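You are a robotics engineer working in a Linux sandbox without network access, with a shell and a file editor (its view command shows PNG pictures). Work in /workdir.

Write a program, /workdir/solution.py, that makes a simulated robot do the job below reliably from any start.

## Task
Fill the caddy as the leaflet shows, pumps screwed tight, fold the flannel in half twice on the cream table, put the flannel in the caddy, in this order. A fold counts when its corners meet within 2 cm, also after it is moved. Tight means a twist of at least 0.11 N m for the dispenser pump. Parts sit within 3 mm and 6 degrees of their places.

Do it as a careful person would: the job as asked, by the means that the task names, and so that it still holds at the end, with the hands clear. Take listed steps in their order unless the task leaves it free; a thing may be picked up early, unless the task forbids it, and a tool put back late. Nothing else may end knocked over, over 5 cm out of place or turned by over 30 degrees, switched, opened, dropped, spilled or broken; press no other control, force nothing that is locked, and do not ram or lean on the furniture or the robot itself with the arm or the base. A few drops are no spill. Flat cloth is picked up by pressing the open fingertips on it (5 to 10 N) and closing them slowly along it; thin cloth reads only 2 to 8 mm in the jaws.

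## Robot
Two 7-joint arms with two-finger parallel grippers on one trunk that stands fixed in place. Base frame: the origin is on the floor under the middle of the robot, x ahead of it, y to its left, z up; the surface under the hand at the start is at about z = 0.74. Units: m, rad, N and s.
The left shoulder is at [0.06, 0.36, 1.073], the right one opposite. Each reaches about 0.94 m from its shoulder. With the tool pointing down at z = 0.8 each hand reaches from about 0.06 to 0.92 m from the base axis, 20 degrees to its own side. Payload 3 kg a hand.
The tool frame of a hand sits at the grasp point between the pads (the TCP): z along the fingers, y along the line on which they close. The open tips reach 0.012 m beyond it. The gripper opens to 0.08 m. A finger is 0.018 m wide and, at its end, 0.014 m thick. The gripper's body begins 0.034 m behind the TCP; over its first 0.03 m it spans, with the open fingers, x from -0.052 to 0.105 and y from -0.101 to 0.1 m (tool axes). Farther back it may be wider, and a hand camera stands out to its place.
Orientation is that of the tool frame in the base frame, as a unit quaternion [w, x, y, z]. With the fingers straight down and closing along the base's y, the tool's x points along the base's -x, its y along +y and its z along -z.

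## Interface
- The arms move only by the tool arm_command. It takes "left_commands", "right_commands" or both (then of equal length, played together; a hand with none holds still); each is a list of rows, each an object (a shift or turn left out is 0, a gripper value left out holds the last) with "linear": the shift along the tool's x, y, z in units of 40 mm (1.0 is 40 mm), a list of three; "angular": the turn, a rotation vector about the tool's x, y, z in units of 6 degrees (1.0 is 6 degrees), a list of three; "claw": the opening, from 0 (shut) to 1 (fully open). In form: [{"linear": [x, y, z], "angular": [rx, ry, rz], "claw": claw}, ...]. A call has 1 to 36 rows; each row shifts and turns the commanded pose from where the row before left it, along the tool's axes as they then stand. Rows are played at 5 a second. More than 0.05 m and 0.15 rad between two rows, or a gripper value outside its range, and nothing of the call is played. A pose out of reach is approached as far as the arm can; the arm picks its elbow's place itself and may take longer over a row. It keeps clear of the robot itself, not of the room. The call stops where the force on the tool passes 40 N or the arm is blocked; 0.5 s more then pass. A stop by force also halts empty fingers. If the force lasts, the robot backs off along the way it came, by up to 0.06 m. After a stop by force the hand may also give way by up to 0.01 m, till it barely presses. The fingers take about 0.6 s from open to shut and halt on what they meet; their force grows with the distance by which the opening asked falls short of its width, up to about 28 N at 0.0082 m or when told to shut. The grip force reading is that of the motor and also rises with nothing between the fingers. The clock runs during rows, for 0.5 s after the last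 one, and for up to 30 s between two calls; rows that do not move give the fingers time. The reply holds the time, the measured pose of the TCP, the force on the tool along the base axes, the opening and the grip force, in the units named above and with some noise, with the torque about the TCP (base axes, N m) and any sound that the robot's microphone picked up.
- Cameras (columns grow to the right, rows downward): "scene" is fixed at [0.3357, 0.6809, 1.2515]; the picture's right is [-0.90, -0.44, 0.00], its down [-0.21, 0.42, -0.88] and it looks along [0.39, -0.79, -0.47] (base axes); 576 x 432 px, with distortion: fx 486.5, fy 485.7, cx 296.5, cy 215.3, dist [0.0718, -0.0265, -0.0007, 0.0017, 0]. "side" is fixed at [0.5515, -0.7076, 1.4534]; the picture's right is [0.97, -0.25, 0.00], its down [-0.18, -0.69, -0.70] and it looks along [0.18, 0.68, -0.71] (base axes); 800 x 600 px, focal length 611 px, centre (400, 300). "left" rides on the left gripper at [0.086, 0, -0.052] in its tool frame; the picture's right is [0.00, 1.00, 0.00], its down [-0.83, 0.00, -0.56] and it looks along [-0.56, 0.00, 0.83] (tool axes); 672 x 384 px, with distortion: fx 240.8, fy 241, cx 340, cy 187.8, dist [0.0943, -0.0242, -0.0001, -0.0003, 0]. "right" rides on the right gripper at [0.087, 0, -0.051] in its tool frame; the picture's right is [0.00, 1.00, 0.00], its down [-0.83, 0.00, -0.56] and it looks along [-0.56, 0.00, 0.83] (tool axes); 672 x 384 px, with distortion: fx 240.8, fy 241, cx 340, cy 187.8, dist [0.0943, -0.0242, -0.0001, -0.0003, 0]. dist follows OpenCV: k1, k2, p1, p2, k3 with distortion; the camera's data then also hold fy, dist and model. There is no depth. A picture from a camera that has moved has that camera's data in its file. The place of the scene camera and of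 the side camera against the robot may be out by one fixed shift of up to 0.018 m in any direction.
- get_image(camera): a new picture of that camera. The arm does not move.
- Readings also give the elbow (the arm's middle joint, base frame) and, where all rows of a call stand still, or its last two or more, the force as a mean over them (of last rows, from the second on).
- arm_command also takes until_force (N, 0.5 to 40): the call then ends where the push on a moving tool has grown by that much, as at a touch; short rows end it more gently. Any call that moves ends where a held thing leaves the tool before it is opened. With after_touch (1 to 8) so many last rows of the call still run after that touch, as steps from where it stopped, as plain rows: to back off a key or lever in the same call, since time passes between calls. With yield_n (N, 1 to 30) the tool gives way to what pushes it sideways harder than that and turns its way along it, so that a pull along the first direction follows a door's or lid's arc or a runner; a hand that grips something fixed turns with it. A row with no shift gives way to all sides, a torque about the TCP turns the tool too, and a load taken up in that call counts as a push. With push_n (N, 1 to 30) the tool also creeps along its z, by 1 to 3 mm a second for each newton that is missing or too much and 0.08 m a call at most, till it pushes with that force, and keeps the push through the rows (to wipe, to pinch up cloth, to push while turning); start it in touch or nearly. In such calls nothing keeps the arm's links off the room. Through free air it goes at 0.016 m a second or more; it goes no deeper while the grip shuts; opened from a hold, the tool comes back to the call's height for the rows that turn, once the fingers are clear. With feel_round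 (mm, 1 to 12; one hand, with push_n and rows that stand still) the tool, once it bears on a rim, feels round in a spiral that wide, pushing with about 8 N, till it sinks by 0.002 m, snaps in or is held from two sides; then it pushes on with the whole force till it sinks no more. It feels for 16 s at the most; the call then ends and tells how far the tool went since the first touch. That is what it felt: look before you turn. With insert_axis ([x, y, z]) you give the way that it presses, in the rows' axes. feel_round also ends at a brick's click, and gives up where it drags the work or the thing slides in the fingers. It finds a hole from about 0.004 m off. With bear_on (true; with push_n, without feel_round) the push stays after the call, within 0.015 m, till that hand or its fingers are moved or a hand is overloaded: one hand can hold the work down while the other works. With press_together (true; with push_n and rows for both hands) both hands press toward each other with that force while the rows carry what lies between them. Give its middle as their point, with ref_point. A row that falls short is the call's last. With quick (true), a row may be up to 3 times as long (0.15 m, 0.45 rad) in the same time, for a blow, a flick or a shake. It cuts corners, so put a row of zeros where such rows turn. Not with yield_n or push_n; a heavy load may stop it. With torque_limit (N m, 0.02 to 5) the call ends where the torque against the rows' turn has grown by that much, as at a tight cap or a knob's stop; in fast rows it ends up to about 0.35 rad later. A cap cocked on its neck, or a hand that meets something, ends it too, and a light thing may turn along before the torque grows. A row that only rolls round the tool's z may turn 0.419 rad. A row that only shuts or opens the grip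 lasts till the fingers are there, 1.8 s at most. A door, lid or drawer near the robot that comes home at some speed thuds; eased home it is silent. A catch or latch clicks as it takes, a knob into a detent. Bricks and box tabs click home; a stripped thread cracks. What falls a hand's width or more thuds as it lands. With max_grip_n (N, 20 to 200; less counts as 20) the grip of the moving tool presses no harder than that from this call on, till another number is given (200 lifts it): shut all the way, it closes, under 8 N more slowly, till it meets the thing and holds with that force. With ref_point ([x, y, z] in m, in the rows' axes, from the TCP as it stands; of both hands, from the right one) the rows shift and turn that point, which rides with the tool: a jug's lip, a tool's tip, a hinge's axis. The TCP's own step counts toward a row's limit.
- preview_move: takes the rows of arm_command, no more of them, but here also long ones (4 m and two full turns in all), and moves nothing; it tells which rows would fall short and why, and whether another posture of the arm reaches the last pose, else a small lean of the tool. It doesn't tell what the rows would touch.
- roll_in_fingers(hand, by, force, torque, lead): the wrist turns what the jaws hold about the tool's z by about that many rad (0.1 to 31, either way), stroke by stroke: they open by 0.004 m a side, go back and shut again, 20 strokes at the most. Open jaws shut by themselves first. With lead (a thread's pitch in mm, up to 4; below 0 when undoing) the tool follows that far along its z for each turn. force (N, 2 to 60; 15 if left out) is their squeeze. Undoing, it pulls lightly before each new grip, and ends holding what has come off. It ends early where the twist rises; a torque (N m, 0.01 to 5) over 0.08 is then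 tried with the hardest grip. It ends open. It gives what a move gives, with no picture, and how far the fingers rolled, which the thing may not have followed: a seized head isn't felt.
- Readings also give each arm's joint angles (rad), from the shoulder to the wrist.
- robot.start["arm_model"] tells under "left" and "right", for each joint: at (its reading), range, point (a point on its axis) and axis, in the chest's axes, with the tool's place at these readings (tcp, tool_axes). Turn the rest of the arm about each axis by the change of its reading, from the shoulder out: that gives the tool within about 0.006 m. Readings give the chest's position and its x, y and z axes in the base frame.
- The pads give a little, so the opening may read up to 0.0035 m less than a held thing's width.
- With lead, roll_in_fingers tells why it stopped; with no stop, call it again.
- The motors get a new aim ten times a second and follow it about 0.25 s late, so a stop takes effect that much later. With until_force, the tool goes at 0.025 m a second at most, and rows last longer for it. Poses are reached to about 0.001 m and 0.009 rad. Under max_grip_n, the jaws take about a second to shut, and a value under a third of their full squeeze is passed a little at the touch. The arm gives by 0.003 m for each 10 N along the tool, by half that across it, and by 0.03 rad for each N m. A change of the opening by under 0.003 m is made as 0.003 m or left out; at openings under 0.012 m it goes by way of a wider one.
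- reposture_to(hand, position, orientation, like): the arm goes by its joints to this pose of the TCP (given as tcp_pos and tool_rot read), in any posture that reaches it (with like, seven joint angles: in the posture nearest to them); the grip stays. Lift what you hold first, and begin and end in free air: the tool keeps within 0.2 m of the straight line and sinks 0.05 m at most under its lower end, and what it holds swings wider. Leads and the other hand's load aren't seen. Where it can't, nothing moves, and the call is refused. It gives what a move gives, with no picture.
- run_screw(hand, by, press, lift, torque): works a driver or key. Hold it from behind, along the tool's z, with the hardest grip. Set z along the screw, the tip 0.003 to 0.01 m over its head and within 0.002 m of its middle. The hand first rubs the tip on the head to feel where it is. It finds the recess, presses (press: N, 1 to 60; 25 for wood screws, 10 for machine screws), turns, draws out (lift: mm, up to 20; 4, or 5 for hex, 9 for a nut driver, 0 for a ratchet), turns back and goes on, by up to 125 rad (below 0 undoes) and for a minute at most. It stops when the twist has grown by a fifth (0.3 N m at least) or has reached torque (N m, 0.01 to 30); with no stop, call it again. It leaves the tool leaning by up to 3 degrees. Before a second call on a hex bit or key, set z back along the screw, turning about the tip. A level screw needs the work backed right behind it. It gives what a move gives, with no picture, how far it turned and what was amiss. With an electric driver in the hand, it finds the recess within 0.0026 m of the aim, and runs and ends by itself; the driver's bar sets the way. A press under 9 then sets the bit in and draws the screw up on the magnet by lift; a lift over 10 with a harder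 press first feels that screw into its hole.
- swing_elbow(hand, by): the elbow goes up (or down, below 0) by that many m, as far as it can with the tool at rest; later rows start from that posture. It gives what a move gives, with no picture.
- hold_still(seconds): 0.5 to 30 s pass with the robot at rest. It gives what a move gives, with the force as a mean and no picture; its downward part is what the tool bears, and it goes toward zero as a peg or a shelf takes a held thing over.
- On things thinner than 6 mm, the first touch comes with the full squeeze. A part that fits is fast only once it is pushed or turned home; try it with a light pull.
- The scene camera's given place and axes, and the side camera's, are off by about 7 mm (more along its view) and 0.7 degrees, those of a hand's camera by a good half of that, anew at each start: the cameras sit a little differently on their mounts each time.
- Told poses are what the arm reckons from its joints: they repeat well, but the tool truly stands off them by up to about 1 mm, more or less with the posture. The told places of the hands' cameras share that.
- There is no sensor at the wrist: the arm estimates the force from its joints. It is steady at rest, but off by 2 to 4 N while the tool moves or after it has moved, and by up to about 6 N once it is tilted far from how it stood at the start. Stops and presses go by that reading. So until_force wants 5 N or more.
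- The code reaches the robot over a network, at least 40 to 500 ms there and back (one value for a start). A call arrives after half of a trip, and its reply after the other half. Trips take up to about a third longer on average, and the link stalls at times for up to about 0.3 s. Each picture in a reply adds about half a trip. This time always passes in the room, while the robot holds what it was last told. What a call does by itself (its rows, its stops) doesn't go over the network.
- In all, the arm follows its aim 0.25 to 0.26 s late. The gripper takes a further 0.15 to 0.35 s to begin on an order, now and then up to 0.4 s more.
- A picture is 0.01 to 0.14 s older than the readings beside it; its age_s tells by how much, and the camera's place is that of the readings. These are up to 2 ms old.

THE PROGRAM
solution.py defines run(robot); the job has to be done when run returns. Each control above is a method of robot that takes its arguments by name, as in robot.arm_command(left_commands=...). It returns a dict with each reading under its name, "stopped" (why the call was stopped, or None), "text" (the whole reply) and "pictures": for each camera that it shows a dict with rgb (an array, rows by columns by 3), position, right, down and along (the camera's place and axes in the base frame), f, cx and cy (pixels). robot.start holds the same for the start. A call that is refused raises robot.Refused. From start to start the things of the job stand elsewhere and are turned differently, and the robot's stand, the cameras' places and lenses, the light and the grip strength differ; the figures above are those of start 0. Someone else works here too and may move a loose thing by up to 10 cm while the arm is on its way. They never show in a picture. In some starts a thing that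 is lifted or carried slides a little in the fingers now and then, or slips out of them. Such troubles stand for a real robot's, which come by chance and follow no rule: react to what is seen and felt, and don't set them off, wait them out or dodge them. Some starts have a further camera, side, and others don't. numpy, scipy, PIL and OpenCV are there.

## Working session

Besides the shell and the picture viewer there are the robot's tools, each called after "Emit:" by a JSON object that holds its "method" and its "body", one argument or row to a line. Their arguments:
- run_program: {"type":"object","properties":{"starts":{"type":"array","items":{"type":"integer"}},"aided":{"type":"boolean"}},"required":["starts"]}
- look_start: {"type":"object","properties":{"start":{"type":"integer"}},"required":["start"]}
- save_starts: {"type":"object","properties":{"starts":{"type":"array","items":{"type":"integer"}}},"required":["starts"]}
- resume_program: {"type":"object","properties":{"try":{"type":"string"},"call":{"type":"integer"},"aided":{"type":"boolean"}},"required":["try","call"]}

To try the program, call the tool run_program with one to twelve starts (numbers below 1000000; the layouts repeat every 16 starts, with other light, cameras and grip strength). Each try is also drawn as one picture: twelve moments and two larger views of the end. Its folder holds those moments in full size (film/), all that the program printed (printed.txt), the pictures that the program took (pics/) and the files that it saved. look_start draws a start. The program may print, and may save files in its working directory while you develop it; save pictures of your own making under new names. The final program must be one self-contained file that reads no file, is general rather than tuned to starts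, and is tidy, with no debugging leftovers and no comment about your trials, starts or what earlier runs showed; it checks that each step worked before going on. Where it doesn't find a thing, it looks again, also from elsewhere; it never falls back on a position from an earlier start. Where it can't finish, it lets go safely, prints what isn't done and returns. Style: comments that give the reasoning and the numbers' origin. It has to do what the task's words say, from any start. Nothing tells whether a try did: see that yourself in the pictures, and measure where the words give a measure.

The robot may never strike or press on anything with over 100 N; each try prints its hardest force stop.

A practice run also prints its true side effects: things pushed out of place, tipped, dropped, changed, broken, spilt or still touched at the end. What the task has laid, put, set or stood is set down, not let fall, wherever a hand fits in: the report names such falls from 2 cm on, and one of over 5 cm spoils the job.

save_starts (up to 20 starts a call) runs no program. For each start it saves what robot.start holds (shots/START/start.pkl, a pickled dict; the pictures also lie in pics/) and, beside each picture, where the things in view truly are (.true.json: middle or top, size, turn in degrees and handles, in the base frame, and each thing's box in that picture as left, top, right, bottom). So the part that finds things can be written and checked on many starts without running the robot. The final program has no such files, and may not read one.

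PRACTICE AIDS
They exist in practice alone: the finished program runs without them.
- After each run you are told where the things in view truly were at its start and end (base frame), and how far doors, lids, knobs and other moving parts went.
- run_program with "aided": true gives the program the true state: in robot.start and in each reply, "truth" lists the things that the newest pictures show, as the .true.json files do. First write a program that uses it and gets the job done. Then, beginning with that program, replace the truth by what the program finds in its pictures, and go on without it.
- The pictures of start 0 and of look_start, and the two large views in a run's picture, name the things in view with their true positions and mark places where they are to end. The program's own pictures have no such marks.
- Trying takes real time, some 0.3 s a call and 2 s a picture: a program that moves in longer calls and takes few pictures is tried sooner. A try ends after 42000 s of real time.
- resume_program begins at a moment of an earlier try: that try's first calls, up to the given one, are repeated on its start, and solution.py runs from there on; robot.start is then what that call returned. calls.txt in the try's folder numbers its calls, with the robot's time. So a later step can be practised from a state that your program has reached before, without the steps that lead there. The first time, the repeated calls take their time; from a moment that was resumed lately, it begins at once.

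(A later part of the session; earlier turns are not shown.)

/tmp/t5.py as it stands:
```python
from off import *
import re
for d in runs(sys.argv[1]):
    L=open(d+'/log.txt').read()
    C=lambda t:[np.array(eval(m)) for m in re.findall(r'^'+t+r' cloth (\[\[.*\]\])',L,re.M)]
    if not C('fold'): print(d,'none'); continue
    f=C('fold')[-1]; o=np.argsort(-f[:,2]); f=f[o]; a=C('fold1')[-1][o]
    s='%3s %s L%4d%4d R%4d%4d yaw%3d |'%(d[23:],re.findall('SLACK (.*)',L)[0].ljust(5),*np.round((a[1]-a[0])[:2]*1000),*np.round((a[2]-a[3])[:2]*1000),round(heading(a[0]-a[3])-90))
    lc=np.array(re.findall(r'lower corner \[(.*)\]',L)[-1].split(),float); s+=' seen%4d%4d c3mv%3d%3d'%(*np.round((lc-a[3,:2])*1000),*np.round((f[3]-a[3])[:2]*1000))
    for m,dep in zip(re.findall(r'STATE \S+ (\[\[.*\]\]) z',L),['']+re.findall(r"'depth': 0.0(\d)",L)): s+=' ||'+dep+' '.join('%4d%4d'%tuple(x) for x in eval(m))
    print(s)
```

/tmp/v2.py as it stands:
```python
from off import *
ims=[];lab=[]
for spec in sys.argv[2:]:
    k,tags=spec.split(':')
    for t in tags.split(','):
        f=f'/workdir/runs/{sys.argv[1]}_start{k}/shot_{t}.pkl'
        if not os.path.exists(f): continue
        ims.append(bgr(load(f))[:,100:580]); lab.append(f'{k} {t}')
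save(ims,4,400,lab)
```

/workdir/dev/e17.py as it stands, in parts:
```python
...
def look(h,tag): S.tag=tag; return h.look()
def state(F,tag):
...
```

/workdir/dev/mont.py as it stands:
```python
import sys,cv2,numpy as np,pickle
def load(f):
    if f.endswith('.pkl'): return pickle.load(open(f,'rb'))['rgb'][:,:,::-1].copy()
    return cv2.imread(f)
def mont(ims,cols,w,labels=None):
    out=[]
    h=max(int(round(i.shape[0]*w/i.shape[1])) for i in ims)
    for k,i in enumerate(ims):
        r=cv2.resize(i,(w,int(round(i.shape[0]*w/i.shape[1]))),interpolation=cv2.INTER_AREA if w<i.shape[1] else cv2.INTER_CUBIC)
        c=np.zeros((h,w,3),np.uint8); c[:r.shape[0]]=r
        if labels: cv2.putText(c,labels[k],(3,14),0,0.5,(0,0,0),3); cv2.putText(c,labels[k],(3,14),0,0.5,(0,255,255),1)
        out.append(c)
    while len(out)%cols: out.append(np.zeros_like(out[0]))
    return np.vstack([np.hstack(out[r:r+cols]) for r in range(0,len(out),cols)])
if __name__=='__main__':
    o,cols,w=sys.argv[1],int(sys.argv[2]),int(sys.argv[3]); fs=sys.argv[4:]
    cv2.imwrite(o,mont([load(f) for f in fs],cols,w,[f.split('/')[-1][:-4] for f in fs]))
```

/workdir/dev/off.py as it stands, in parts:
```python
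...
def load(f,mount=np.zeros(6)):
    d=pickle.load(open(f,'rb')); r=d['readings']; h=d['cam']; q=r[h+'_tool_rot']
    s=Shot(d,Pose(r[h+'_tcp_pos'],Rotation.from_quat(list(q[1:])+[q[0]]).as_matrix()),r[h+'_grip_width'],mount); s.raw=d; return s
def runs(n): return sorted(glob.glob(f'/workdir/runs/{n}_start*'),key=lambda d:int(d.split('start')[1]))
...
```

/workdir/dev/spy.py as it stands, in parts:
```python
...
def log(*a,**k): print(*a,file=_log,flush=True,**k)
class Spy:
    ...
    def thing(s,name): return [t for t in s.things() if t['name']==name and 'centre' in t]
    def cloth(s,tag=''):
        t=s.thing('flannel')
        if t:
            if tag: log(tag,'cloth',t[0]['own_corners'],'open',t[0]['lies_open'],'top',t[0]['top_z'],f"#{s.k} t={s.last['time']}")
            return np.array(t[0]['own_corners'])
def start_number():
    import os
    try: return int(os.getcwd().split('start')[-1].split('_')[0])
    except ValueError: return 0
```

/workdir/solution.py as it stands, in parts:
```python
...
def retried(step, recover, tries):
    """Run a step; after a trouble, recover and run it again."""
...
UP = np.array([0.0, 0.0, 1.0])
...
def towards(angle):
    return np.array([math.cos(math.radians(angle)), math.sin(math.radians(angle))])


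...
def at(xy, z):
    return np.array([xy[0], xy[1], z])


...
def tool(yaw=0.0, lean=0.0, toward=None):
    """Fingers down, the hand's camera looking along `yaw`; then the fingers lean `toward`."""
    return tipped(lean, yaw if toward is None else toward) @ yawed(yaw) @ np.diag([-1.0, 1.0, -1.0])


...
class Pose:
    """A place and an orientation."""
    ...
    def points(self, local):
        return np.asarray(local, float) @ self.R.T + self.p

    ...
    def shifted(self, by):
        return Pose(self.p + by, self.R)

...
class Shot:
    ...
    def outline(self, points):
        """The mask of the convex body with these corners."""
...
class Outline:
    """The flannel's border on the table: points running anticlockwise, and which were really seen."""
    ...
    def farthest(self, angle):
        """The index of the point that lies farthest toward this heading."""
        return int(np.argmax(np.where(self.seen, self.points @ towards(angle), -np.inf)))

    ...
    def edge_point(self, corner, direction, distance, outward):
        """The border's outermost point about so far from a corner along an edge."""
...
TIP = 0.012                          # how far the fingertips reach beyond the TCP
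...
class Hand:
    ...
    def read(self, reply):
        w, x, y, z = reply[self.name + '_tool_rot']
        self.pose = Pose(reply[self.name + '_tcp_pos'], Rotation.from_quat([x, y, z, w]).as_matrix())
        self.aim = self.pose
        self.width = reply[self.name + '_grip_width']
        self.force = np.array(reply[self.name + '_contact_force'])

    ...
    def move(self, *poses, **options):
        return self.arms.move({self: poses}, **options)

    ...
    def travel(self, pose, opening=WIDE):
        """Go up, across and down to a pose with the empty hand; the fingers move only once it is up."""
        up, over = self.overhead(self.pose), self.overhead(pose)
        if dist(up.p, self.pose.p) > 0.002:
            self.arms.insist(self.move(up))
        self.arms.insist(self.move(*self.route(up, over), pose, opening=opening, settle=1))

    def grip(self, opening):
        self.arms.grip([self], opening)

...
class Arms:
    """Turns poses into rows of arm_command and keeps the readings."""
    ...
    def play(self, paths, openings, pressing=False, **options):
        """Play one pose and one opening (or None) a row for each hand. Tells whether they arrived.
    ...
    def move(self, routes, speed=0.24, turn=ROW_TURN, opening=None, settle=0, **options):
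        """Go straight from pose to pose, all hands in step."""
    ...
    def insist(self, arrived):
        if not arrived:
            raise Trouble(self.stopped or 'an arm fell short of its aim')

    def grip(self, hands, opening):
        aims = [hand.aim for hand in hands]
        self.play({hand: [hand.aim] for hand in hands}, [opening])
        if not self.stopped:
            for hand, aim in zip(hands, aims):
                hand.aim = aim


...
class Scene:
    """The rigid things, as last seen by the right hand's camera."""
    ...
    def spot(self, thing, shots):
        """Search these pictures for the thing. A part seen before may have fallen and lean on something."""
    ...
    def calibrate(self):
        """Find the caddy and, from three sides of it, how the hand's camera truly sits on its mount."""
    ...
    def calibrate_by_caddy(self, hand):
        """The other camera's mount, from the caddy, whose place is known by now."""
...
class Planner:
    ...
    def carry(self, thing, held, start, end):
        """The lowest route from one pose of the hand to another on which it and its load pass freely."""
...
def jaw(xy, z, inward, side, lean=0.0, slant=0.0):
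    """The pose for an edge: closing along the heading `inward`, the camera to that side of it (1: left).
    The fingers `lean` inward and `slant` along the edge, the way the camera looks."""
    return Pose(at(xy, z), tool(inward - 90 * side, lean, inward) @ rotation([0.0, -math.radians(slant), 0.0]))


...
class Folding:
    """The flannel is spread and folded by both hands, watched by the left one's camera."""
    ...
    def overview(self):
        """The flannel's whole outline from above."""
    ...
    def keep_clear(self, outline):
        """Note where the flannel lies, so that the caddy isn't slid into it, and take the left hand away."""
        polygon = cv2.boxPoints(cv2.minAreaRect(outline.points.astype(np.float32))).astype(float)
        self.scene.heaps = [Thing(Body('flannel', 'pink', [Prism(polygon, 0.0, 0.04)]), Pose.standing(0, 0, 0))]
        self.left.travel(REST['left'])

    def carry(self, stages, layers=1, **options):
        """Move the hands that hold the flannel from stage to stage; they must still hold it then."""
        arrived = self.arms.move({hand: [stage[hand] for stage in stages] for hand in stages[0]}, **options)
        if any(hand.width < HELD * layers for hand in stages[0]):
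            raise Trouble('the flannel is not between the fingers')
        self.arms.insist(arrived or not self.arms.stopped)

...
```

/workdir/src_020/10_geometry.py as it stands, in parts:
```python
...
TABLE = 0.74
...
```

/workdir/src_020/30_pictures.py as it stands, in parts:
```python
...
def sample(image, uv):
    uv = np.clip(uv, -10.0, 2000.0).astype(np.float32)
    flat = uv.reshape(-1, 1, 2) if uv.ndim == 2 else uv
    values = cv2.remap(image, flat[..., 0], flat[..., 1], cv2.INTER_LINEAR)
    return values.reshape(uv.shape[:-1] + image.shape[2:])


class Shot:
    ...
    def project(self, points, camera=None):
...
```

```bash
cd /workdir; cat > /tmp/v3.py <<'E'
from off import *
for k,b,t in ((0,'031','t0c'),(4,'031','t0c'),(4,'029','t0c'),(21,'029','t0c'),(36,'029','t0c')):
    d=f'/workdir/runs/{b}_start{k}/'; M=pickle.load(open(d+'mounts.pkl','rb'))
    s=load(d+f'shot_{t}.pkl',M['right']); xs=np.arange(0.556,0.578,0.001)
    for y in (0.05,):
        c=np.mean([sample(s.rgb,s.project(np.c_[xs,0*xs+y+dy,0*xs+TABLE])) for dy in np.arange(-0.01,0.01,0.002)],0)
        print(k,y,s.camera.p,' '.join('%d:%d/%d'%(round(x*1000),a[0],a[2]) for x,a in zip(xs,c)))
E
./py /tmp/v3.py
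```

```text
0 0.05 [0.59 0.05 0.91] 556:0/0 557:0/0 558:0/0 559:0/0 560:0/0 561:0/0 562:0/0 563:0/0 564:0/0 565:0/0 566:0/0 567:0/0 568:0/0 569:0/0 570:0/0 571:0/0 572:0/0 573:0/0 574:0/0 575:0/0 576:0/0 577:0/0
4 0.05 [0.58 0.08 0.91] 556:0/0 557:0/0 558:0/0 559:0/0 560:0/0 561:0/0 562:0/0 563:0/0 564:0/0 565:0/0 566:0/0 567:0/0 568:0/0 569:0/0 570:0/0 571:169/154 572:168/154 573:169/154 574:169/154 575:169/154 576:168/154 577:169/154
4 0.05 [ 0.62 -0.03  0.91] 556:147/110 557:152/97 558:157/98 559:160/101 560:162/104 561:163/106 562:164/107 563:164/108 564:164/107 565:163/106 566:162/105 567:161/103 568:160/102 569:157/103 570:160/117 571:171/143 572:173/154 573:171/155 574:171/154 575:171/154 576:171/155 577:170/154
21 0.05 [ 0.62 -0.03  0.9 ] 556:152/84 557:160/84 558:165/88 559:168/91 560:170/93 561:172/95 562:173/96 563:172/95 564:170/94 565:167/92 566:165/90 567:163/89 568:162/89 569:161/94 570:176/123 571:183/142 572:180/142 573:178/141 574:178/140 575:177/139 576:175/138 577:175/138
36 0.05 [ 0.62 -0.03  0.89] 556:184/153 557:178/115 558:185/104 559:190/107 560:194/112 561:196/115 562:196/117 563:195/117 564:195/117 565:193/115 566:192/113 567:189/110 568:187/108 569:185/107 570:181/108 571:190/132 572:202/161 573:199/165 574:197/163 575:196/162 576:196/162 577:196/161
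```

```bash
cd /workdir; sed -n '1,/^lower_corner=lc/p' dev/e16.py > dev/e17.py; cat >> dev/e17.py <<'E'
EDGE=0.551
def face(A,F,outline,inward,tag,grip=90,lay=45,rel='low',depth=0.04,over=0.021,press=0.015,glide=0.0):
    hand=A.right; ahead,leftward=towards(inward),towards(inward+90)
    corner=outline.points[outline.farthest(inward-135)]
    hand.travel(Pose(at(corner+leftward*0.07+ahead*0.06,TABLE+0.12),tool(inward)),0.06)
    close=Outline(look(hand,tag+'c'),0.022); corner=close.points[close.farthest(inward-135)]
    edge=close.edge_point(corner,leftward,depth,-ahead); spot=edge+leftward*(0.07-depth)+ahead*0.065
    pose=Pose(at(spot,TABLE+TIP+press),tool(inward))
    hand.move(pose.shifted(UP*0.025)); hand.move(pose,speed=0.04,settle=2,pressing=True); log('  pressed',hand.force,hand.pose.p)
    hand.move(Pose([EDGE-over-0.004+0.065,spot[1],pose.p[2]],tool(0)),speed=0.05,settle=1,pressing=True); log('  slid',hand.force,hand.pose.p)
    y=spot[1]-(0.07-depth)
    hand.move(hand.aim.shifted(UP*0.03),Pose([0.56,spot[1],0.86],tool(0)),speed=0.1)
    def J(x,z,th,y=y): return jaw([x,y],z,0,-1,th)
    def tip(th,x=EDGE,z=0.748): p=J(x,z,th); return p.shifted(-p.R[:,2]*TIP)
    A.insist(hand.move(J(0.48,0.86,10),J(0.47,0.75,90),opening=0.078))
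    A.insist(hand.move(tip(90,z=0.738),speed=0.1,settle=1)); look(hand,tag+'a'); S.cloth('  about')
    ws=np.linspace(0.078,0.028,6)[1:]
    A.insist(A.play({hand:[tip(90,z=0.738+0.0028*(i+1)) for i in range(5)]},list(ws)))
    if grip<90: A.insist(hand.move(tip(grip,x=EDGE+0.003,z=0.756),turn=6))
    hand.grip(0.0); F.holders=[hand]; look(hand,tag+'p'); log('  pinched',hand.width); S.cloth('  up')
    F.carry([{hand:J(0.555,0.80,(grip+lay)/2)},{hand:J(0.61,0.87,lay)},{hand:J(0.64,0.93,lay)}],2,speed=0.1,turn=5)
    F.carry([{hand:J(0.62,1.0,lay,-0.02)}],2,speed=0.15)
    th,z={'low':(28,0.778),'tip':(28,0.78),'up':(45,0.795)}[rel]
    E,yy=0.615,0.06; xe=E+0.012+0.4*(z-TABLE); g=E+glide
    F.carry([{hand:J(g+0.12,0.93,lay,yy)},{hand:J(g+0.12,0.89,lay,yy)}],2,speed=0.15,settle=2); look(hand,tag+'h'); S.cloth('  hang')
    F.carry([{hand:J(g+0.115,0.864,lay,yy)},{hand:J(E+0.05,0.82,lay,yy)},{hand:J(xe,z,th,yy)}],2,speed=0.07,turn=5,settle=1); look(hand,tag+'l'); S.cloth('  laid'); log('  laid',S.thing('flannel')[0])
    F.holders=[]
    if rel=='low':
        hand.grip(0.032); look(hand,tag+'o'); S.cloth('  open')
        hand.move(hand.pose.shifted([-0.022,0,0.0]),hand.pose.shifted([-0.03,0,0.04]),speed=0.05)
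    if rel=='tip':
        A.play({hand:[J(xe-0.0005*i,z+0.001*i,th*(1-i/6),yy) for i in range(1,7)]},list(np.linspace(0.016,0.05,6))); look(hand,tag+'o'); S.cloth('  open')
        hand.move(hand.pose.shifted([-0.004,0,0.04]),speed=0.05)
    if rel=='up':
        hand.grip(0.036); look(hand,tag+'o'); S.cloth('  open')
        hand.move(hand.pose.shifted([-0.03,0,0.04]),speed=0.05)
    hand.move(J(0.58,0.92,10,yy))
VAR=[dict(grip=g,rel=r,glide=l) for g in(90,60) for l in(0.0,0.04) for r in('low','tip','up')]
STARTS=[0,4,5,16,20,21,32,36,37,48,52,53]
def run(robot):
    globals()['S']=Spy(robot); A=Arms(S); sc=Scene(A.right); F=Folding(A,sc); t0=time.time(); k=STARTS.index(start_number()); out=[]
    log('SLACK','V%d'%(k%4))
    try:
        F.keep_clear(F.overview()); sc.calibrate(); sc.calibrate_by_caddy(A.left); pickle.dump({h.name:h.mount for h in A.hands},open('mounts.pkl','wb')); sc.heaps=[]
        f2=F.second_fold; F.second_fold=lambda o:(S.cloth('fold1'),f2(o))
        retried(F.fold,F.put_down,2); o,yaw,g=state(F,'fold'); out.append(g)
        for i in range(3):
            kw=VAR[(k+i*7)%len(VAR)]; log('CARRY',kw)
            face(A,F,o,yaw,'t%d'%i,**kw)
            o,yaw,g=state(F,'t%d_x'%i); out.append(g)
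            if g>26: break
    except Exception as e: log(traceback.format_exc()); print('EXC',str(e)[:80])
    print(out,round(time.time()-t0),S.last['time'])
E
cat src/[0-9]*.py dev/spy.py dev/e17.py > solution.py; ./py -c "compile(open('/workdir/solution.py').read(),'s','exec')"
```

```text
(no output)
```

Emit:
{"method": "run_program", "body": {
  "starts": [0,4,5,16,20,21,32,36,37,48,52,53],
  "aided": true
}}

```text
start 0: the program ran to its end; ended at 228 s after 131 calls; force stops 0; side effects: none; picture: runs/032_start0/film.png
truly, at the start (base frame, m): caddy middle [0.823, -0.261, 0.755], turned -95.0 degrees; hand wash bottle middle [0.597, -0.214, 0.789], turned -89.0 degrees; hand lotion bottle middle [0.65, -0.313, 0.789], turned -86.0 degrees; soap bar middle [0.634, -0.119, 0.771], turned -3.0 degrees; dispenser pump middle [0.641, -0.386, 0.805], turned -90.0 degrees; dispenser pump middle [0.641, -0.446, 0.805], turned -90.0 degrees; flannel middle [0.765, 0.273, 0.761], its own corners [[0.864, 0.297, 0.744], [0.808, 0.173, 0.743], [0.818, 0.22, 0.769], [0.692, 0.39, 0.743]], 31% lying open; cream table top [0.915, -0.02, 0.74], turned -90.0 degrees; caddy top [0.82, -0.292, 0.746], turned -95.0 degrees; pump holder middle [0.648, -0.416, 0.777], turned -90.0 degrees
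truly, at the end (base frame, m): caddy middle [0.823, -0.261, 0.755], turned -95.0 degrees; hand wash bottle middle [0.597, -0.214, 0.789], turned -89.0 degrees; hand lotion bottle middle [0.65, -0.313, 0.789], turned -86.0 degrees; soap bar middle [0.634, -0.119, 0.771], turned -3.0 degrees; dispenser pump middle [0.641, -0.386, 0.805], turned -90.0 degrees; dispenser pump middle [0.641, -0.446, 0.805], turned -90.0 degrees; flannel middle [0.691, 0.08, 0.755], its own corners [[0.637, 0.017, 0.761], [0.636, 0.021, 0.755], [0.619, 0.025, 0.749], [0.599, 0.026, 0.743]], 28% lying open; cream table top [0.915, -0.02, 0.74], turned -90.0 degrees; caddy top [0.82, -0.292, 0.746], turned -95.0 degrees; pump holder middle [0.648, -0.416, 0.777], turned -90.0 degrees
[9, 25, 39] 1233 228.0

start 4: the program ran to its end; ended at 176 s after 106 calls; force stops 0; side effects: none; picture: runs/032_start4/film.png
truly, at the start (base frame, m): caddy middle [0.851, -0.329, 0.755], turned -92.0 degrees; hand wash bottle middle [0.633, -0.181, 0.789], turned -79.0 degrees; hand lotion bottle middle [0.636, -0.295, 0.789], turned -102.0 degrees; soap bar middle [0.705, -0.157, 0.771], turned 8.0 degrees; dispenser pump middle [0.639, -0.427, 0.805], turned -108.0 degrees; dispenser pump middle [0.62, -0.484, 0.805], turned -108.0 degrees; flannel middle [0.765, 0.273, 0.761], its own corners [[0.864, 0.296, 0.744], [0.808, 0.173, 0.743], [0.818, 0.22, 0.769], [0.692, 0.39, 0.743]], 31% lying open; cream table top [0.915, -0.02, 0.74], turned -90.0 degrees; caddy top [0.85, -0.36, 0.746], turned -92.0 degrees; pump holder middle [0.636, -0.457, 0.777], turned -108.0 degrees
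truly, at the end (base frame, m): caddy middle [0.851, -0.329, 0.755], turned -92.0 degrees; hand wash bottle middle [0.633, -0.181, 0.789], turned -79.0 degrees; hand lotion bottle middle [0.636, -0.295, 0.789], turned -102.0 degrees; soap bar middle [0.705, -0.157, 0.771], turned 8.0 degrees; dispenser pump middle [0.639, -0.427, 0.805], turned -108.0 degrees; dispenser pump middle [0.62, -0.484, 0.805], turned -108.0 degrees; flannel middle [0.692, 0.086, 0.757], its own corners [[0.632, 0.032, 0.762], [0.633, 0.038, 0.755], [0.623, 0.037, 0.748], [0.606, 0.048, 0.743]], 25% lying open; cream table top [0.915, -0.02, 0.74], turned -90.0 degrees; caddy top [0.85, -0.36, 0.746], turned -92.0 degrees; pump holder middle [0.636, -0.457, 0.777], turned -108.0 degrees
[9, 31] 937 175.8

start 5: the program ran to its end; ended at 205 s after 103 calls; force stops 0; side effects: none; picture: runs/032_start5/film.png
truly, at the start (base frame, m): caddy middle [0.816, -0.211, 0.755], turned -87.0 degrees; hand wash bottle middle [0.613, -0.192, 0.789], turned -92.0 degrees; hand lotion bottle middle [0.647, -0.305, 0.789], turned -75.0 degrees; soap bar middle [0.597, -0.13, 0.771], turned 3.0 degrees; dispenser pump middle [0.677, -0.401, 0.805], turned -122.0 degrees; dispenser pump middle [0.645, -0.451, 0.805], turned -122.0 degrees; flannel middle [0.765, 0.273, 0.761], its own corners [[0.864, 0.296, 0.744], [0.808, 0.173, 0.743], [0.818, 0.22, 0.769], [0.692, 0.39, 0.743]], 31% lying open; cream table top [0.915, -0.02, 0.74], turned -90.0 degrees; caddy top [0.818, -0.242, 0.746], turned -87.0 degrees; pump holder middle [0.667, -0.43, 0.777], turned -122.0 degrees
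truly, at the end (base frame, m): caddy middle [0.816, -0.211, 0.755], turned -87.0 degrees; hand wash bottle middle [0.613, -0.192, 0.789], turned -92.0 degrees; hand lotion bottle middle [0.647, -0.305, 0.789], turned -75.0 degrees; soap bar middle [0.597, -0.13, 0.771], turned 3.0 degrees; dispenser pump middle [0.677, -0.401, 0.805], turned -122.0 degrees; dispenser pump middle [0.645, -0.451, 0.805], turned -122.0 degrees; flannel middle [0.707, 0.033, 0.771], its own corners [[0.749, -0.008, 0.805], [0.734, -0.021, 0.795], [0.727, -0.037, 0.8], [0.73, -0.012, 0.824]], 20% lying open; cream table top [0.915, -0.02, 0.74], turned -90.0 degrees; caddy top [0.818, -0.242, 0.746], turned -87.0 degrees
EXC an arm fell short of its aim
[11] 1083 205.2

start 16: the program ran to its end; ended at 220 s after 105 calls; force stops 0; side effects: none; picture: runs/032_start16/film.png
truly, at the start (base frame, m): caddy middle [0.823, -0.261, 0.755], turned -95.0 degrees; hand wash bottle middle [0.597, -0.214, 0.789], turned -89.0 degrees; hand lotion bottle middle [0.65, -0.313, 0.789], turned -86.0 degrees; soap bar middle [0.634, -0.119, 0.771], turned -3.0 degrees; dispenser pump middle [0.64, -0.386, 0.805], turned -90.0 degrees; dispenser pump middle [0.641, -0.446, 0.805], turned -90.0 degrees; flannel middle [0.765, 0.273, 0.761], its own corners [[0.864, 0.296, 0.744], [0.808, 0.173, 0.743], [0.818, 0.22, 0.769], [0.692, 0.39, 0.743]], 31% lying open; cream table top [0.915, -0.02, 0.74], turned -90.0 degrees; caddy top [0.82, -0.292, 0.746], turned -95.0 degrees; pump holder middle [0.648, -0.416, 0.777], turned -90.0 degrees
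truly, at the end (base frame, m): caddy middle [0.823, -0.261, 0.755], turned -95.0 degrees; hand wash bottle middle [0.597, -0.214, 0.789], turned -89.0 degrees; hand lotion bottle middle [0.65, -0.313, 0.789], turned -86.0 degrees; soap bar middle [0.634, -0.119, 0.771], turned -3.0 degrees; dispenser pump middle [0.64, -0.386, 0.805], turned -90.0 degrees; dispenser pump middle [0.641, -0.446, 0.805], turned -90.0 degrees; flannel middle [0.687, 0.085, 0.754], its own corners [[0.623, 0.031, 0.766], [0.626, 0.03, 0.756], [0.619, 0.026, 0.748], [0.599, 0.035, 0.743]], 28% lying open; cream table top [0.915, -0.02, 0.74], turned -90.0 degrees; caddy top [0.82, -0.292, 0.746], turned -95.0 degrees; pump holder middle [0.648, -0.416, 0.777], turned -90.0 degrees
[9, 27] 1186 219.7

start 20: the program ran to its end; ended at 262 s after 132 calls; force stops 0; side effects: none; picture: runs/032_start20/film.png
truly, at the start (base frame, m): caddy middle [0.851, -0.329, 0.755], turned -92.0 degrees; hand wash bottle middle [0.633, -0.181, 0.789], turned -79.0 degrees; hand lotion bottle middle [0.636, -0.295, 0.789], turned -102.0 degrees; soap bar middle [0.705, -0.157, 0.771], turned 8.0 degrees; dispenser pump middle [0.639, -0.427, 0.805], turned -108.0 degrees; dispenser pump middle [0.62, -0.484, 0.805], turned -108.0 degrees; flannel middle [0.765, 0.273, 0.761], its own corners [[0.864, 0.296, 0.744], [0.808, 0.173, 0.743], [0.818, 0.22, 0.769], [0.692, 0.39, 0.743]], 31% lying open; cream table top [0.915, -0.02, 0.74], turned -90.0 degrees; caddy top [0.85, -0.36, 0.746], turned -92.0 degrees; pump holder middle [0.636, -0.457, 0.777], turned -108.0 degrees
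truly, at the end (base frame, m): caddy middle [0.851, -0.329, 0.755], turned -92.0 degrees; hand wash bottle middle [0.633, -0.181, 0.789], turned -79.0 degrees; hand lotion bottle middle [0.636, -0.295, 0.789], turned -102.0 degrees; soap bar middle [0.705, -0.157, 0.771], turned 8.0 degrees; dispenser pump middle [0.639, -0.427, 0.805], turned -108.0 degrees; dispenser pump middle [0.62, -0.484, 0.805], turned -108.0 degrees; flannel middle [0.697, 0.077, 0.755], its own corners [[0.641, 0.013, 0.762], [0.648, 0.015, 0.755], [0.634, 0.009, 0.749], [0.617, 0.013, 0.743]], 28% lying open; cream table top [0.915, -0.02, 0.74], turned -90.0 degrees; caddy top [0.85, -0.36, 0.746], turned -92.0 degrees; pump holder middle [0.636, -0.457, 0.777], turned -108.0 degrees
[12, 26, 31] 1366 262.3

start 21: the program ran to its end; ended at 240 s after 130 calls; force stops 0; side effects: none; picture: runs/032_start21/film.png
truly, at the start (base frame, m): caddy middle [0.816, -0.211, 0.755], turned -87.0 degrees; hand wash bottle middle [0.613, -0.192, 0.789], turned -92.0 degrees; hand lotion bottle middle [0.647, -0.305, 0.789], turned -75.0 degrees; soap bar middle [0.597, -0.13, 0.771], turned 3.0 degrees; dispenser pump middle [0.677, -0.401, 0.805], turned -122.0 degrees; dispenser pump middle [0.645, -0.451, 0.805], turned -122.0 degrees; flannel middle [0.765, 0.273, 0.761], its own corners [[0.864, 0.296, 0.744], [0.808, 0.173, 0.743], [0.818, 0.22, 0.769], [0.692, 0.39, 0.743]], 31% lying open; cream table top [0.915, -0.02, 0.74], turned -90.0 degrees; caddy top [0.818, -0.242, 0.746], turned -87.0 degrees; pump holder middle [0.667, -0.43, 0.777], turned -122.0 degrees
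truly, at the end (base frame, m): caddy middle [0.816, -0.211, 0.755], turned -87.0 degrees; hand wash bottle middle [0.613, -0.192, 0.789], turned -92.0 degrees; hand lotion bottle middle [0.647, -0.305, 0.789], turned -75.0 degrees; soap bar middle [0.597, -0.13, 0.771], turned 3.0 degrees; dispenser pump middle [0.677, -0.401, 0.805], turned -122.0 degrees; dispenser pump middle [0.645, -0.451, 0.805], turned -122.0 degrees; flannel middle [0.695, 0.075, 0.755], its own corners [[0.64, 0.017, 0.762], [0.646, 0.013, 0.755], [0.624, 0.022, 0.749], [0.604, 0.019, 0.743]], 29% lying open; cream table top [0.915, -0.02, 0.74], turned -90.0 degrees; caddy top [0.818, -0.242, 0.746], turned -87.0 degrees; pump holder middle [0.667, -0.43, 0.777], turned -122.0 degrees
[13, 23, 42] 1308 239.8

start 32: the program ran to its end; ended at 262 s after 131 calls; force stops 0; side effects: none; picture: runs/032_start32/film.png
truly, at the start (base frame, m): caddy middle [0.823, -0.261, 0.755], turned -95.0 degrees; hand wash bottle middle [0.597, -0.214, 0.789], turned -89.0 degrees; hand lotion bottle middle [0.65, -0.313, 0.789], turned -86.0 degrees; soap bar middle [0.634, -0.119, 0.771], turned -3.0 degrees; dispenser pump middle [0.64, -0.386, 0.805], turned -90.0 degrees; dispenser pump middle [0.641, -0.446, 0.805], turned -90.0 degrees; flannel middle [0.765, 0.273, 0.761], its own corners [[0.864, 0.296, 0.744], [0.808, 0.173, 0.743], [0.818, 0.22, 0.769], [0.692, 0.39, 0.743]], 31% lying open; cream table top [0.915, -0.02, 0.74], turned -90.0 degrees; caddy top [0.82, -0.292, 0.746], turned -95.0 degrees; pump holder middle [0.648, -0.416, 0.777], turned -90.0 degrees
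truly, at the end (base frame, m): caddy middle [0.823, -0.261, 0.755], turned -95.0 degrees; hand wash bottle middle [0.597, -0.214, 0.789], turned -89.0 degrees; hand lotion bottle middle [0.65, -0.313, 0.789], turned -86.0 degrees; soap bar middle [0.634, -0.119, 0.771], turned -3.0 degrees; dispenser pump middle [0.64, -0.386, 0.805], turned -90.0 degrees; dispenser pump middle [0.641, -0.446, 0.805], turned -90.0 degrees; flannel middle [0.692, 0.077, 0.753], its own corners [[0.64, 0.016, 0.769], [0.64, 0.012, 0.756], [0.634, 0.009, 0.747], [0.595, 0.024, 0.743]], 30% lying open; cream table top [0.915, -0.02, 0.74], turned -90.0 degrees; caddy top [0.82, -0.292, 0.746], turned -95.0 degrees; pump holder middle [0.648, -0.416, 0.777], turned -90.0 degrees
[15, 22, 47] 1367 261.7

start 36: the program ran to its end; ended at 246 s after 132 calls; force stops 0; side effects: none; picture: runs/032_start36/film.png
truly, at the start (base frame, m): caddy middle [0.851, -0.329, 0.755], turned -92.0 degrees; hand wash bottle middle [0.633, -0.181, 0.789], turned -79.0 degrees; hand lotion bottle middle [0.636, -0.295, 0.789], turned -102.0 degrees; soap bar middle [0.705, -0.157, 0.771], turned 8.0 degrees; dispenser pump middle [0.639, -0.427, 0.805], turned -108.0 degrees; dispenser pump middle [0.62, -0.484, 0.805], turned -108.0 degrees; flannel middle [0.765, 0.273, 0.761], its own corners [[0.864, 0.296, 0.744], [0.808, 0.173, 0.743], [0.818, 0.22, 0.769], [0.692, 0.39, 0.743]], 31% lying open; cream table top [0.915, -0.02, 0.74], turned -90.0 degrees; caddy top [0.85, -0.36, 0.746], turned -92.0 degrees; pump holder middle [0.636, -0.457, 0.777], turned -108.0 degrees
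truly, at the end (base frame, m): caddy middle [0.851, -0.329, 0.755], turned -92.0 degrees; hand wash bottle middle [0.633, -0.181, 0.789], turned -79.0 degrees; hand lotion bottle middle [0.636, -0.295, 0.789], turned -102.0 degrees; soap bar middle [0.705, -0.157, 0.771], turned 8.0 degrees; dispenser pump middle [0.639, -0.427, 0.805], turned -108.0 degrees; dispenser pump middle [0.62, -0.484, 0.805], turned -108.0 degrees; flannel middle [0.697, 0.074, 0.756], its own corners [[0.64, 0.012, 0.766], [0.642, 0.008, 0.756], [0.633, 0.016, 0.749], [0.616, 0.018, 0.743]], 26% lying open; cream table top [0.915, -0.02, 0.74], turned -90.0 degrees; caddy top [0.85, -0.36, 0.746], turned -92.0 degrees; pump holder middle [0.636, -0.457, 0.777], turned -108.0 degrees
[8, 17, 28] 1349 245.4

start 37: the program ran to its end; ended at 178 s after 104 calls; force stops 0; side effects: none; picture: runs/032_start37/film.png
truly, at the start (base frame, m): caddy middle [0.816, -0.211, 0.755], turned -87.0 degrees; hand wash bottle middle [0.613, -0.192, 0.789], turned -92.0 degrees; hand lotion bottle middle [0.647, -0.305, 0.789], turned -75.0 degrees; soap bar middle [0.597, -0.13, 0.771], turned 3.0 degrees; dispenser pump middle [0.677, -0.401, 0.805], turned -122.0 degrees; dispenser pump middle [0.645, -0.451, 0.805], turned -122.0 degrees; flannel middle [0.765, 0.273, 0.761], its own corners [[0.864, 0.296, 0.744], [0.808, 0.173, 0.743], [0.818, 0.22, 0.769], [0.692, 0.39, 0.743]], 31% lying open; cream table top [0.915, -0.02, 0.74], turned -90.0 degrees; caddy top [0.818, -0.242, 0.746], turned -87.0 degrees; pump holder middle [0.667, -0.43, 0.777], turned -122.0 degrees
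truly, at the end (base frame, m): caddy middle [0.816, -0.211, 0.755], turned -87.0 degrees; hand wash bottle middle [0.613, -0.192, 0.789], turned -92.0 degrees; hand lotion bottle middle [0.647, -0.305, 0.789], turned -75.0 degrees; soap bar middle [0.597, -0.13, 0.771], turned 3.0 degrees; dispenser pump middle [0.677, -0.401, 0.805], turned -122.0 degrees; dispenser pump middle [0.645, -0.451, 0.805], turned -122.0 degrees; flannel middle [0.659, 0.025, 0.757], its own corners [[0.633, -0.047, 0.775], [0.637, -0.049, 0.763], [0.612, -0.055, 0.743], [0.592, -0.034, 0.743]], 28% lying open; cream table top [0.915, -0.02, 0.74], turned -90.0 degrees; caddy top [0.818, -0.242, 0.746], turned -87.0 degrees
EXC an arm fell short of its aim
[19] 986 177.5

start 48: the program ran to its end; ended at 198 s after 104 calls; force stops 0; side effects: none; picture: runs/032_start48/film.png
truly, at the start (base frame, m): caddy middle [0.823, -0.261, 0.755], turned -95.0 degrees; hand wash bottle middle [0.597, -0.214, 0.789], turned -89.0 degrees; hand lotion bottle middle [0.65, -0.313, 0.789], turned -86.0 degrees; soap bar middle [0.634, -0.119, 0.771], turned -3.0 degrees; dispenser pump middle [0.64, -0.386, 0.805], turned -90.0 degrees; dispenser pump middle [0.641, -0.446, 0.805], turned -90.0 degrees; flannel middle [0.765, 0.273, 0.761], its own corners [[0.864, 0.296, 0.744], [0.808, 0.173, 0.743], [0.818, 0.22, 0.769], [0.692, 0.39, 0.743]], 31% lying open; cream table top [0.915, -0.02, 0.74], turned -90.0 degrees; caddy top [0.82, -0.292, 0.746], turned -95.0 degrees; pump holder middle [0.648, -0.416, 0.777], turned -90.0 degrees
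truly, at the end (base frame, m): caddy middle [0.823, -0.261, 0.755], turned -95.0 degrees; hand wash bottle middle [0.597, -0.214, 0.789], turned -89.0 degrees; hand lotion bottle middle [0.65, -0.313, 0.789], turned -86.0 degrees; soap bar middle [0.634, -0.119, 0.771], turned -3.0 degrees; dispenser pump middle [0.64, -0.386, 0.805], turned -90.0 degrees; dispenser pump middle [0.641, -0.446, 0.805], turned -90.0 degrees; flannel middle [0.73, 0.053, 0.755], its own corners [[0.832, 0.128, 0.743], [0.825, 0.057, 0.748], [0.797, 0.027, 0.756], [0.779, 0.023, 0.766]], 33% lying open; cream table top [0.915, -0.02, 0.74], turned -90.0 degrees; caddy top [0.82, -0.292, 0.746], turned -95.0 degrees
EXC an arm fell short of its aim
[11] 1038 198.3

start 52: the program ran to its end; ended at 223 s after 131 calls; force stops 0; side effects: none; picture: runs/032_start52/film.png
truly, at the start (base frame, m): caddy middle [0.851, -0.329, 0.755], turned -92.0 degrees; hand wash bottle middle [0.633, -0.181, 0.789], turned -79.0 degrees; hand lotion bottle middle [0.636, -0.295, 0.789], turned -102.0 degrees; soap bar middle [0.705, -0.157, 0.771], turned 8.0 degrees; dispenser pump middle [0.639, -0.427, 0.805], turned -108.0 degrees; dispenser pump middle [0.62, -0.484, 0.805], turned -108.0 degrees; flannel middle [0.765, 0.273, 0.761], its own corners [[0.864, 0.296, 0.744], [0.808, 0.173, 0.743], [0.818, 0.22, 0.769], [0.692, 0.39, 0.743]], 31% lying open; cream table top [0.915, -0.02, 0.74], turned -90.0 degrees; caddy top [0.85, -0.36, 0.746], turned -92.0 degrees; pump holder middle [0.636, -0.457, 0.777], turned -108.0 degrees
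truly, at the end (base frame, m): caddy middle [0.851, -0.329, 0.755], turned -92.0 degrees; hand wash bottle middle [0.633, -0.181, 0.789], turned -79.0 degrees; hand lotion bottle middle [0.636, -0.295, 0.789], turned -102.0 degrees; soap bar middle [0.705, -0.157, 0.771], turned 8.0 degrees; dispenser pump middle [0.639, -0.427, 0.805], turned -108.0 degrees; dispenser pump middle [0.62, -0.484, 0.805], turned -108.0 degrees; flannel middle [0.7, 0.062, 0.757], its own corners [[0.639, 0.006, 0.764], [0.641, 0.006, 0.755], [0.627, 0.012, 0.749], [0.613, 0.021, 0.743]], 26% lying open; cream table top [0.915, -0.02, 0.74], turned -90.0 degrees; caddy top [0.85, -0.36, 0.746], turned -92.0 degrees; pump holder middle [0.636, -0.457, 0.777], turned -108.0 degrees
[10, 23, 32] 1278 222.9

start 53: the program ran to its end; ended at 221 s after 105 calls; force stops 0; side effects: none; picture: runs/032_start53/film.png
truly, at the start (base frame, m): caddy middle [0.816, -0.211, 0.755], turned -87.0 degrees; hand wash bottle middle [0.613, -0.192, 0.789], turned -92.0 degrees; hand lotion bottle middle [0.647, -0.305, 0.789], turned -75.0 degrees; soap bar middle [0.597, -0.13, 0.771], turned 3.0 degrees; dispenser pump middle [0.677, -0.401, 0.805], turned -122.0 degrees; dispenser pump middle [0.645, -0.451, 0.805], turned -122.0 degrees; flannel middle [0.765, 0.273, 0.761], its own corners [[0.864, 0.296, 0.744], [0.808, 0.173, 0.743], [0.818, 0.22, 0.769], [0.692, 0.39, 0.743]], 31% lying open; cream table top [0.915, -0.02, 0.74], turned -90.0 degrees; caddy top [0.818, -0.242, 0.746], turned -87.0 degrees; pump holder middle [0.667, -0.43, 0.777], turned -122.0 degrees
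truly, at the end (base frame, m): caddy middle [0.816, -0.211, 0.755], turned -87.0 degrees; hand wash bottle middle [0.613, -0.192, 0.789], turned -92.0 degrees; hand lotion bottle middle [0.647, -0.305, 0.789], turned -75.0 degrees; soap bar middle [0.597, -0.13, 0.771], turned 3.0 degrees; dispenser pump middle [0.677, -0.401, 0.805], turned -122.0 degrees; dispenser pump middle [0.645, -0.451, 0.805], turned -122.0 degrees; flannel middle [0.719, 0.039, 0.756], its own corners [[0.83, 0.074, 0.743], [0.791, 0.004, 0.771], [0.782, -0.009, 0.785], [0.77, 0.008, 0.789]], 31% lying open; cream table top [0.915, -0.02, 0.74], turned -90.0 degrees; caddy top [0.818, -0.242, 0.746], turned -87.0 degrees
EXC an arm fell short of its aim
[13] 1137 220.7
```

```bash
cd /workdir; cat > /tmp/t9.py <<'E'
from off import *
import re
rows=[]
for b in sys.argv[1:]:
  for d in runs(b):
    L=open(d+'/log.txt').read()
    f=re.findall(r'^fold cloth (\[\[.*\]\])',L,re.M)
    if not f: continue
    o=np.argsort(-np.array(eval(f[-1]))[:,2])
    st=[np.array(eval(m)) for m in re.findall(r'STATE \S+ (\[\[.*\]\]) z',L)]
    for i,part in enumerate(L.split('CARRY ')[1:]):
        def g(t):
            m=re.findall(t+r' cloth (\[\[.*\]\])',part)
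            if not m: return None
            c=np.array(eval(m[0]))[o]; return (c[:3]-c[3])*1000
        F=lambda v:' '.join('%3d'%x for x in np.round(v))
        w=re.findall(r'pinched (\S+)',part); s='%s/%-3s %d w%s before %s'%(b,d[23:],i,w and w[0][3:],F(st[i][:,0]))
        if g('laid') is not None:
            th=math.radians(45 if "'up'" in part else 28); v=g('laid'); s+=' | in jaws '+F(v[:,0]*math.sin(th)-v[:,2]*math.cos(th))
        if len(st)>i+1: s+=' | dx %s | dy %s'%(F((st[i+1]-st[i])[:,0]),F((st[i+1]-st[i])[:,1]))
        rows.append((' '.join(str(v) for v in eval(part.split('\n')[0]).values()),s))
for r in sorted(rows): print(r[0].ljust(16),r[1])
E
./py /tmp/t9.py 032; ./py /tmp/t5.py 032 | cut -c1-100; grep -v shot runs/032_start5/log.txt | grep -A3 ' up cloth' | cut -c1-200; tail -n 3 runs/032_start5/rows.txt | cut -c1-420;  ./py /tmp/v2.py 032 0:t0a,t0p,t0h,t0l,t0o,t0_x 36:t0a,t0p,t0h,t0l,t0o,t0_x
```

```text
60 low 0.0       032/32  0 w09 before  13   7  13 | in jaws   3   1  11 | dx   5  10   8 | dy   0   1   0
60 low 0.04      032/48  0 w097 before   5  10   6 | in jaws -14  -1   3
60 tip 0.0       032/0   1 w088 before  24  24  13 | in jaws  17  22  13 | dx  15  13   7 | dy  -1  -2   0
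60 tip 0.0       032/36  0 w096 before   2   5   4 | in jaws  -6   1   4 | dx  10  10   7 | dy   1  -1   1
60 tip 0.04      032/52  0 w09 before   6   9   7 | in jaws  -1   6   5 | dx  14  11   3 | dy  -8  -6  -3
60 up 0.0        032/37  0 w088 before   8  16   7 | in jaws  -1  12   4
60 up 0.04       032/20  1 w088 before  24  26  17 | in jaws  11  20  16 | dx   0   5   0 | dy   4   4   3
60 up 0.04       032/53  0 w09 before   5   9  11 | in jaws  -3   5   8
90 low 0.0       032/0   0 w097 before   6   9   6 | in jaws   8  14   9 | dx  18  15   7 | dy   1   3   3
90 low 0.0       032/21  1 w086 before  16  23  14 | in jaws  12  25  16 | dx  20  19   6 | dy   3   0   2
90 low 0.04      032/16  0 w096 before   3   9   8 | in jaws   5  12   8 | dx  21  18  13 | dy   1   0   0
90 tip 0.0       032/32  1 w085 before  18  17  21 | in jaws  10  18  18 | dx  28  29  19 | dy  -5  -4  -4
90 tip 0.0       032/4   0 w102 before   5   7   8 | in jaws  10  15  12 | dx  23  21  11 | dy  -7  -6  -4
90 tip 0.04      032/20  0 w092 before   5   7   9 | in jaws   5  11  10 | dx  19  19   8 | dy   4   4   2
90 up 0.0        032/36  1 w088 before  12  15  11 | in jaws   8  13   8 | dx  12  11   6 | dy  -2  -3  -1
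90 up 0.0        032/5   0 w09 before   5   9   6 | in jaws   7  14  11
90 up 0.04       032/21  0 w094 before   3  11   9 | in jaws   3  11   9 | dx  13  12   5 | dy   5   6   6
90 up 0.04       032/52  1 w092 before  20  20  10 | in jaws  14  18  11 | dx   6   8   4 | dy  -4  -4  -1
  0 V0    L  -1 -28 R   6  -1 yaw -2 | seen  -1   2 c3mv -2  7 ||   6  -5    9  -2    6  -2
  4 V1    L  -1 -28 R  10  -2 yaw  0 | seen   0   4 c3mv  0  7 ||   5  -4    7   1    8  -4
  5 V2    L   5 -22 R   7  -2 yaw -2 | seen  -1   6 c3mv -1  8 ||   5  -7    9  -7    6  -5
 16 V3    L   6 -22 R   9  -4 yaw -1 | seen  -2   8 c3mv -1  8 ||   3  -1    9   0    8  -5
 20 V0    L   1 -23 R   8  -2 yaw -2 | seen   0   5 c3mv -1  8 ||   5  -7    7  -5    9  -8
 21 V1    L   5 -27 R   9   0 yaw -2 | seen   0   6 c3mv -1 10 ||   3  -6   11  -7    9  -3
 32 V2    L   1 -26 R  14  -6 yaw -2 | seen  -1   6 c3mv -1 10 ||  13   1    7  -5   13  -7
 36 V3    L   3 -21 R   5  -1 yaw -2 | seen   0   8 c3mv  0  8 ||   2  -5    5  -6    4  -2
 37 V0    L   6 -21 R   6   0 yaw -2 | seen   1   4 c3mv -1  8 ||   8 -10   16 -11    7  -4
 48 V1    L   5 -22 R   8   0 yaw -2 | seen   0   6 c3mv  0  7 ||   5  -1   10  -5    6  -1
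 52 V2    L   2 -22 R   8  -1 yaw -1 | seen  -2   6 c3mv -1  8 ||   6  -3    9  -5    7  -5
 53 V3    L   1 -24 R  11  -2 yaw -2 | seen   1   5 c3mv -1  9 ||   5 -10    9  -7   11  -5
  up cloth [[0.533, -0.003, 0.762], [0.538, -0.002, 0.756], [0.536, -0.001, 0.752], [0.528, 0.005, 0.749]] open 0.26 top 0.786 #92 t=188.8
#95 t=195.8 right hand out of reach, approached as far as the arm can: row 3 (row 3: joint 6, 7 at its end (1 is at the shoulder); short by 0.018 m and 0.0 rad)
  hang cloth [[0.668, -0.018, 0.982], [0.668, -0.018, 0.973], [0.664, -0.016, 0.972], [0.653, -0.01, 0.978]] open 0.16 top 0.982 #96 t=195.8
#97 t=197.7 right hand out of reach, approached as far as the arm can: row 3 (row 3: joint 6, 7 at its end (1 is at the shoulder); short by 0.008 m and 0.017 rad)
#101 t=202.2 arm_ r6 p=[0.6502, 0.02, 0.9842] F=[0.2, -0.6, -1.1] w=0.0357 g=0.0 j=[1.318, 0.962, -1.059, 1.302, -2.651, -0.579, 2.046] 
#102 t=203.2 arm_ r5 p=[0.6488, 0.02, 0.983] F=[-0.9, -0.4, -0.8] w=0.0357 g=0.0 j=[1.318, 0.955, -1.054, 1.309, -2.648, -0.576, 2.042] right hand out of reach, approached as far as the arm can: row 1 (row 1: joint 6, 7 at its end (1 is at the shoulder); short by 0.019 m and 0.122 rad)
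#103 t=205.2 arm_ l12 p=[0.5169, 0.3303, 1.0295] F=[-0.5, -0.2, 0.8] w=0.0798 g=0.0 j=[0.859, -0.305, -0.77, 2.423, -0.262, 0.955, 0.262] r12 p=[0.6367, -0.0082, 0.985] F=[-0.2, -0.6, -1.2] w=0.08 g=0.1 j=[1.339, 0.887, -1.068, 1.421, -2.632, -0.576, 2.037] right hand out of reach, approached as far as the arm can: row 2 (row 2: joint 6, 7 at its end (1 is at the shoulder); short by 0.008 m and 0.035 rad)
```

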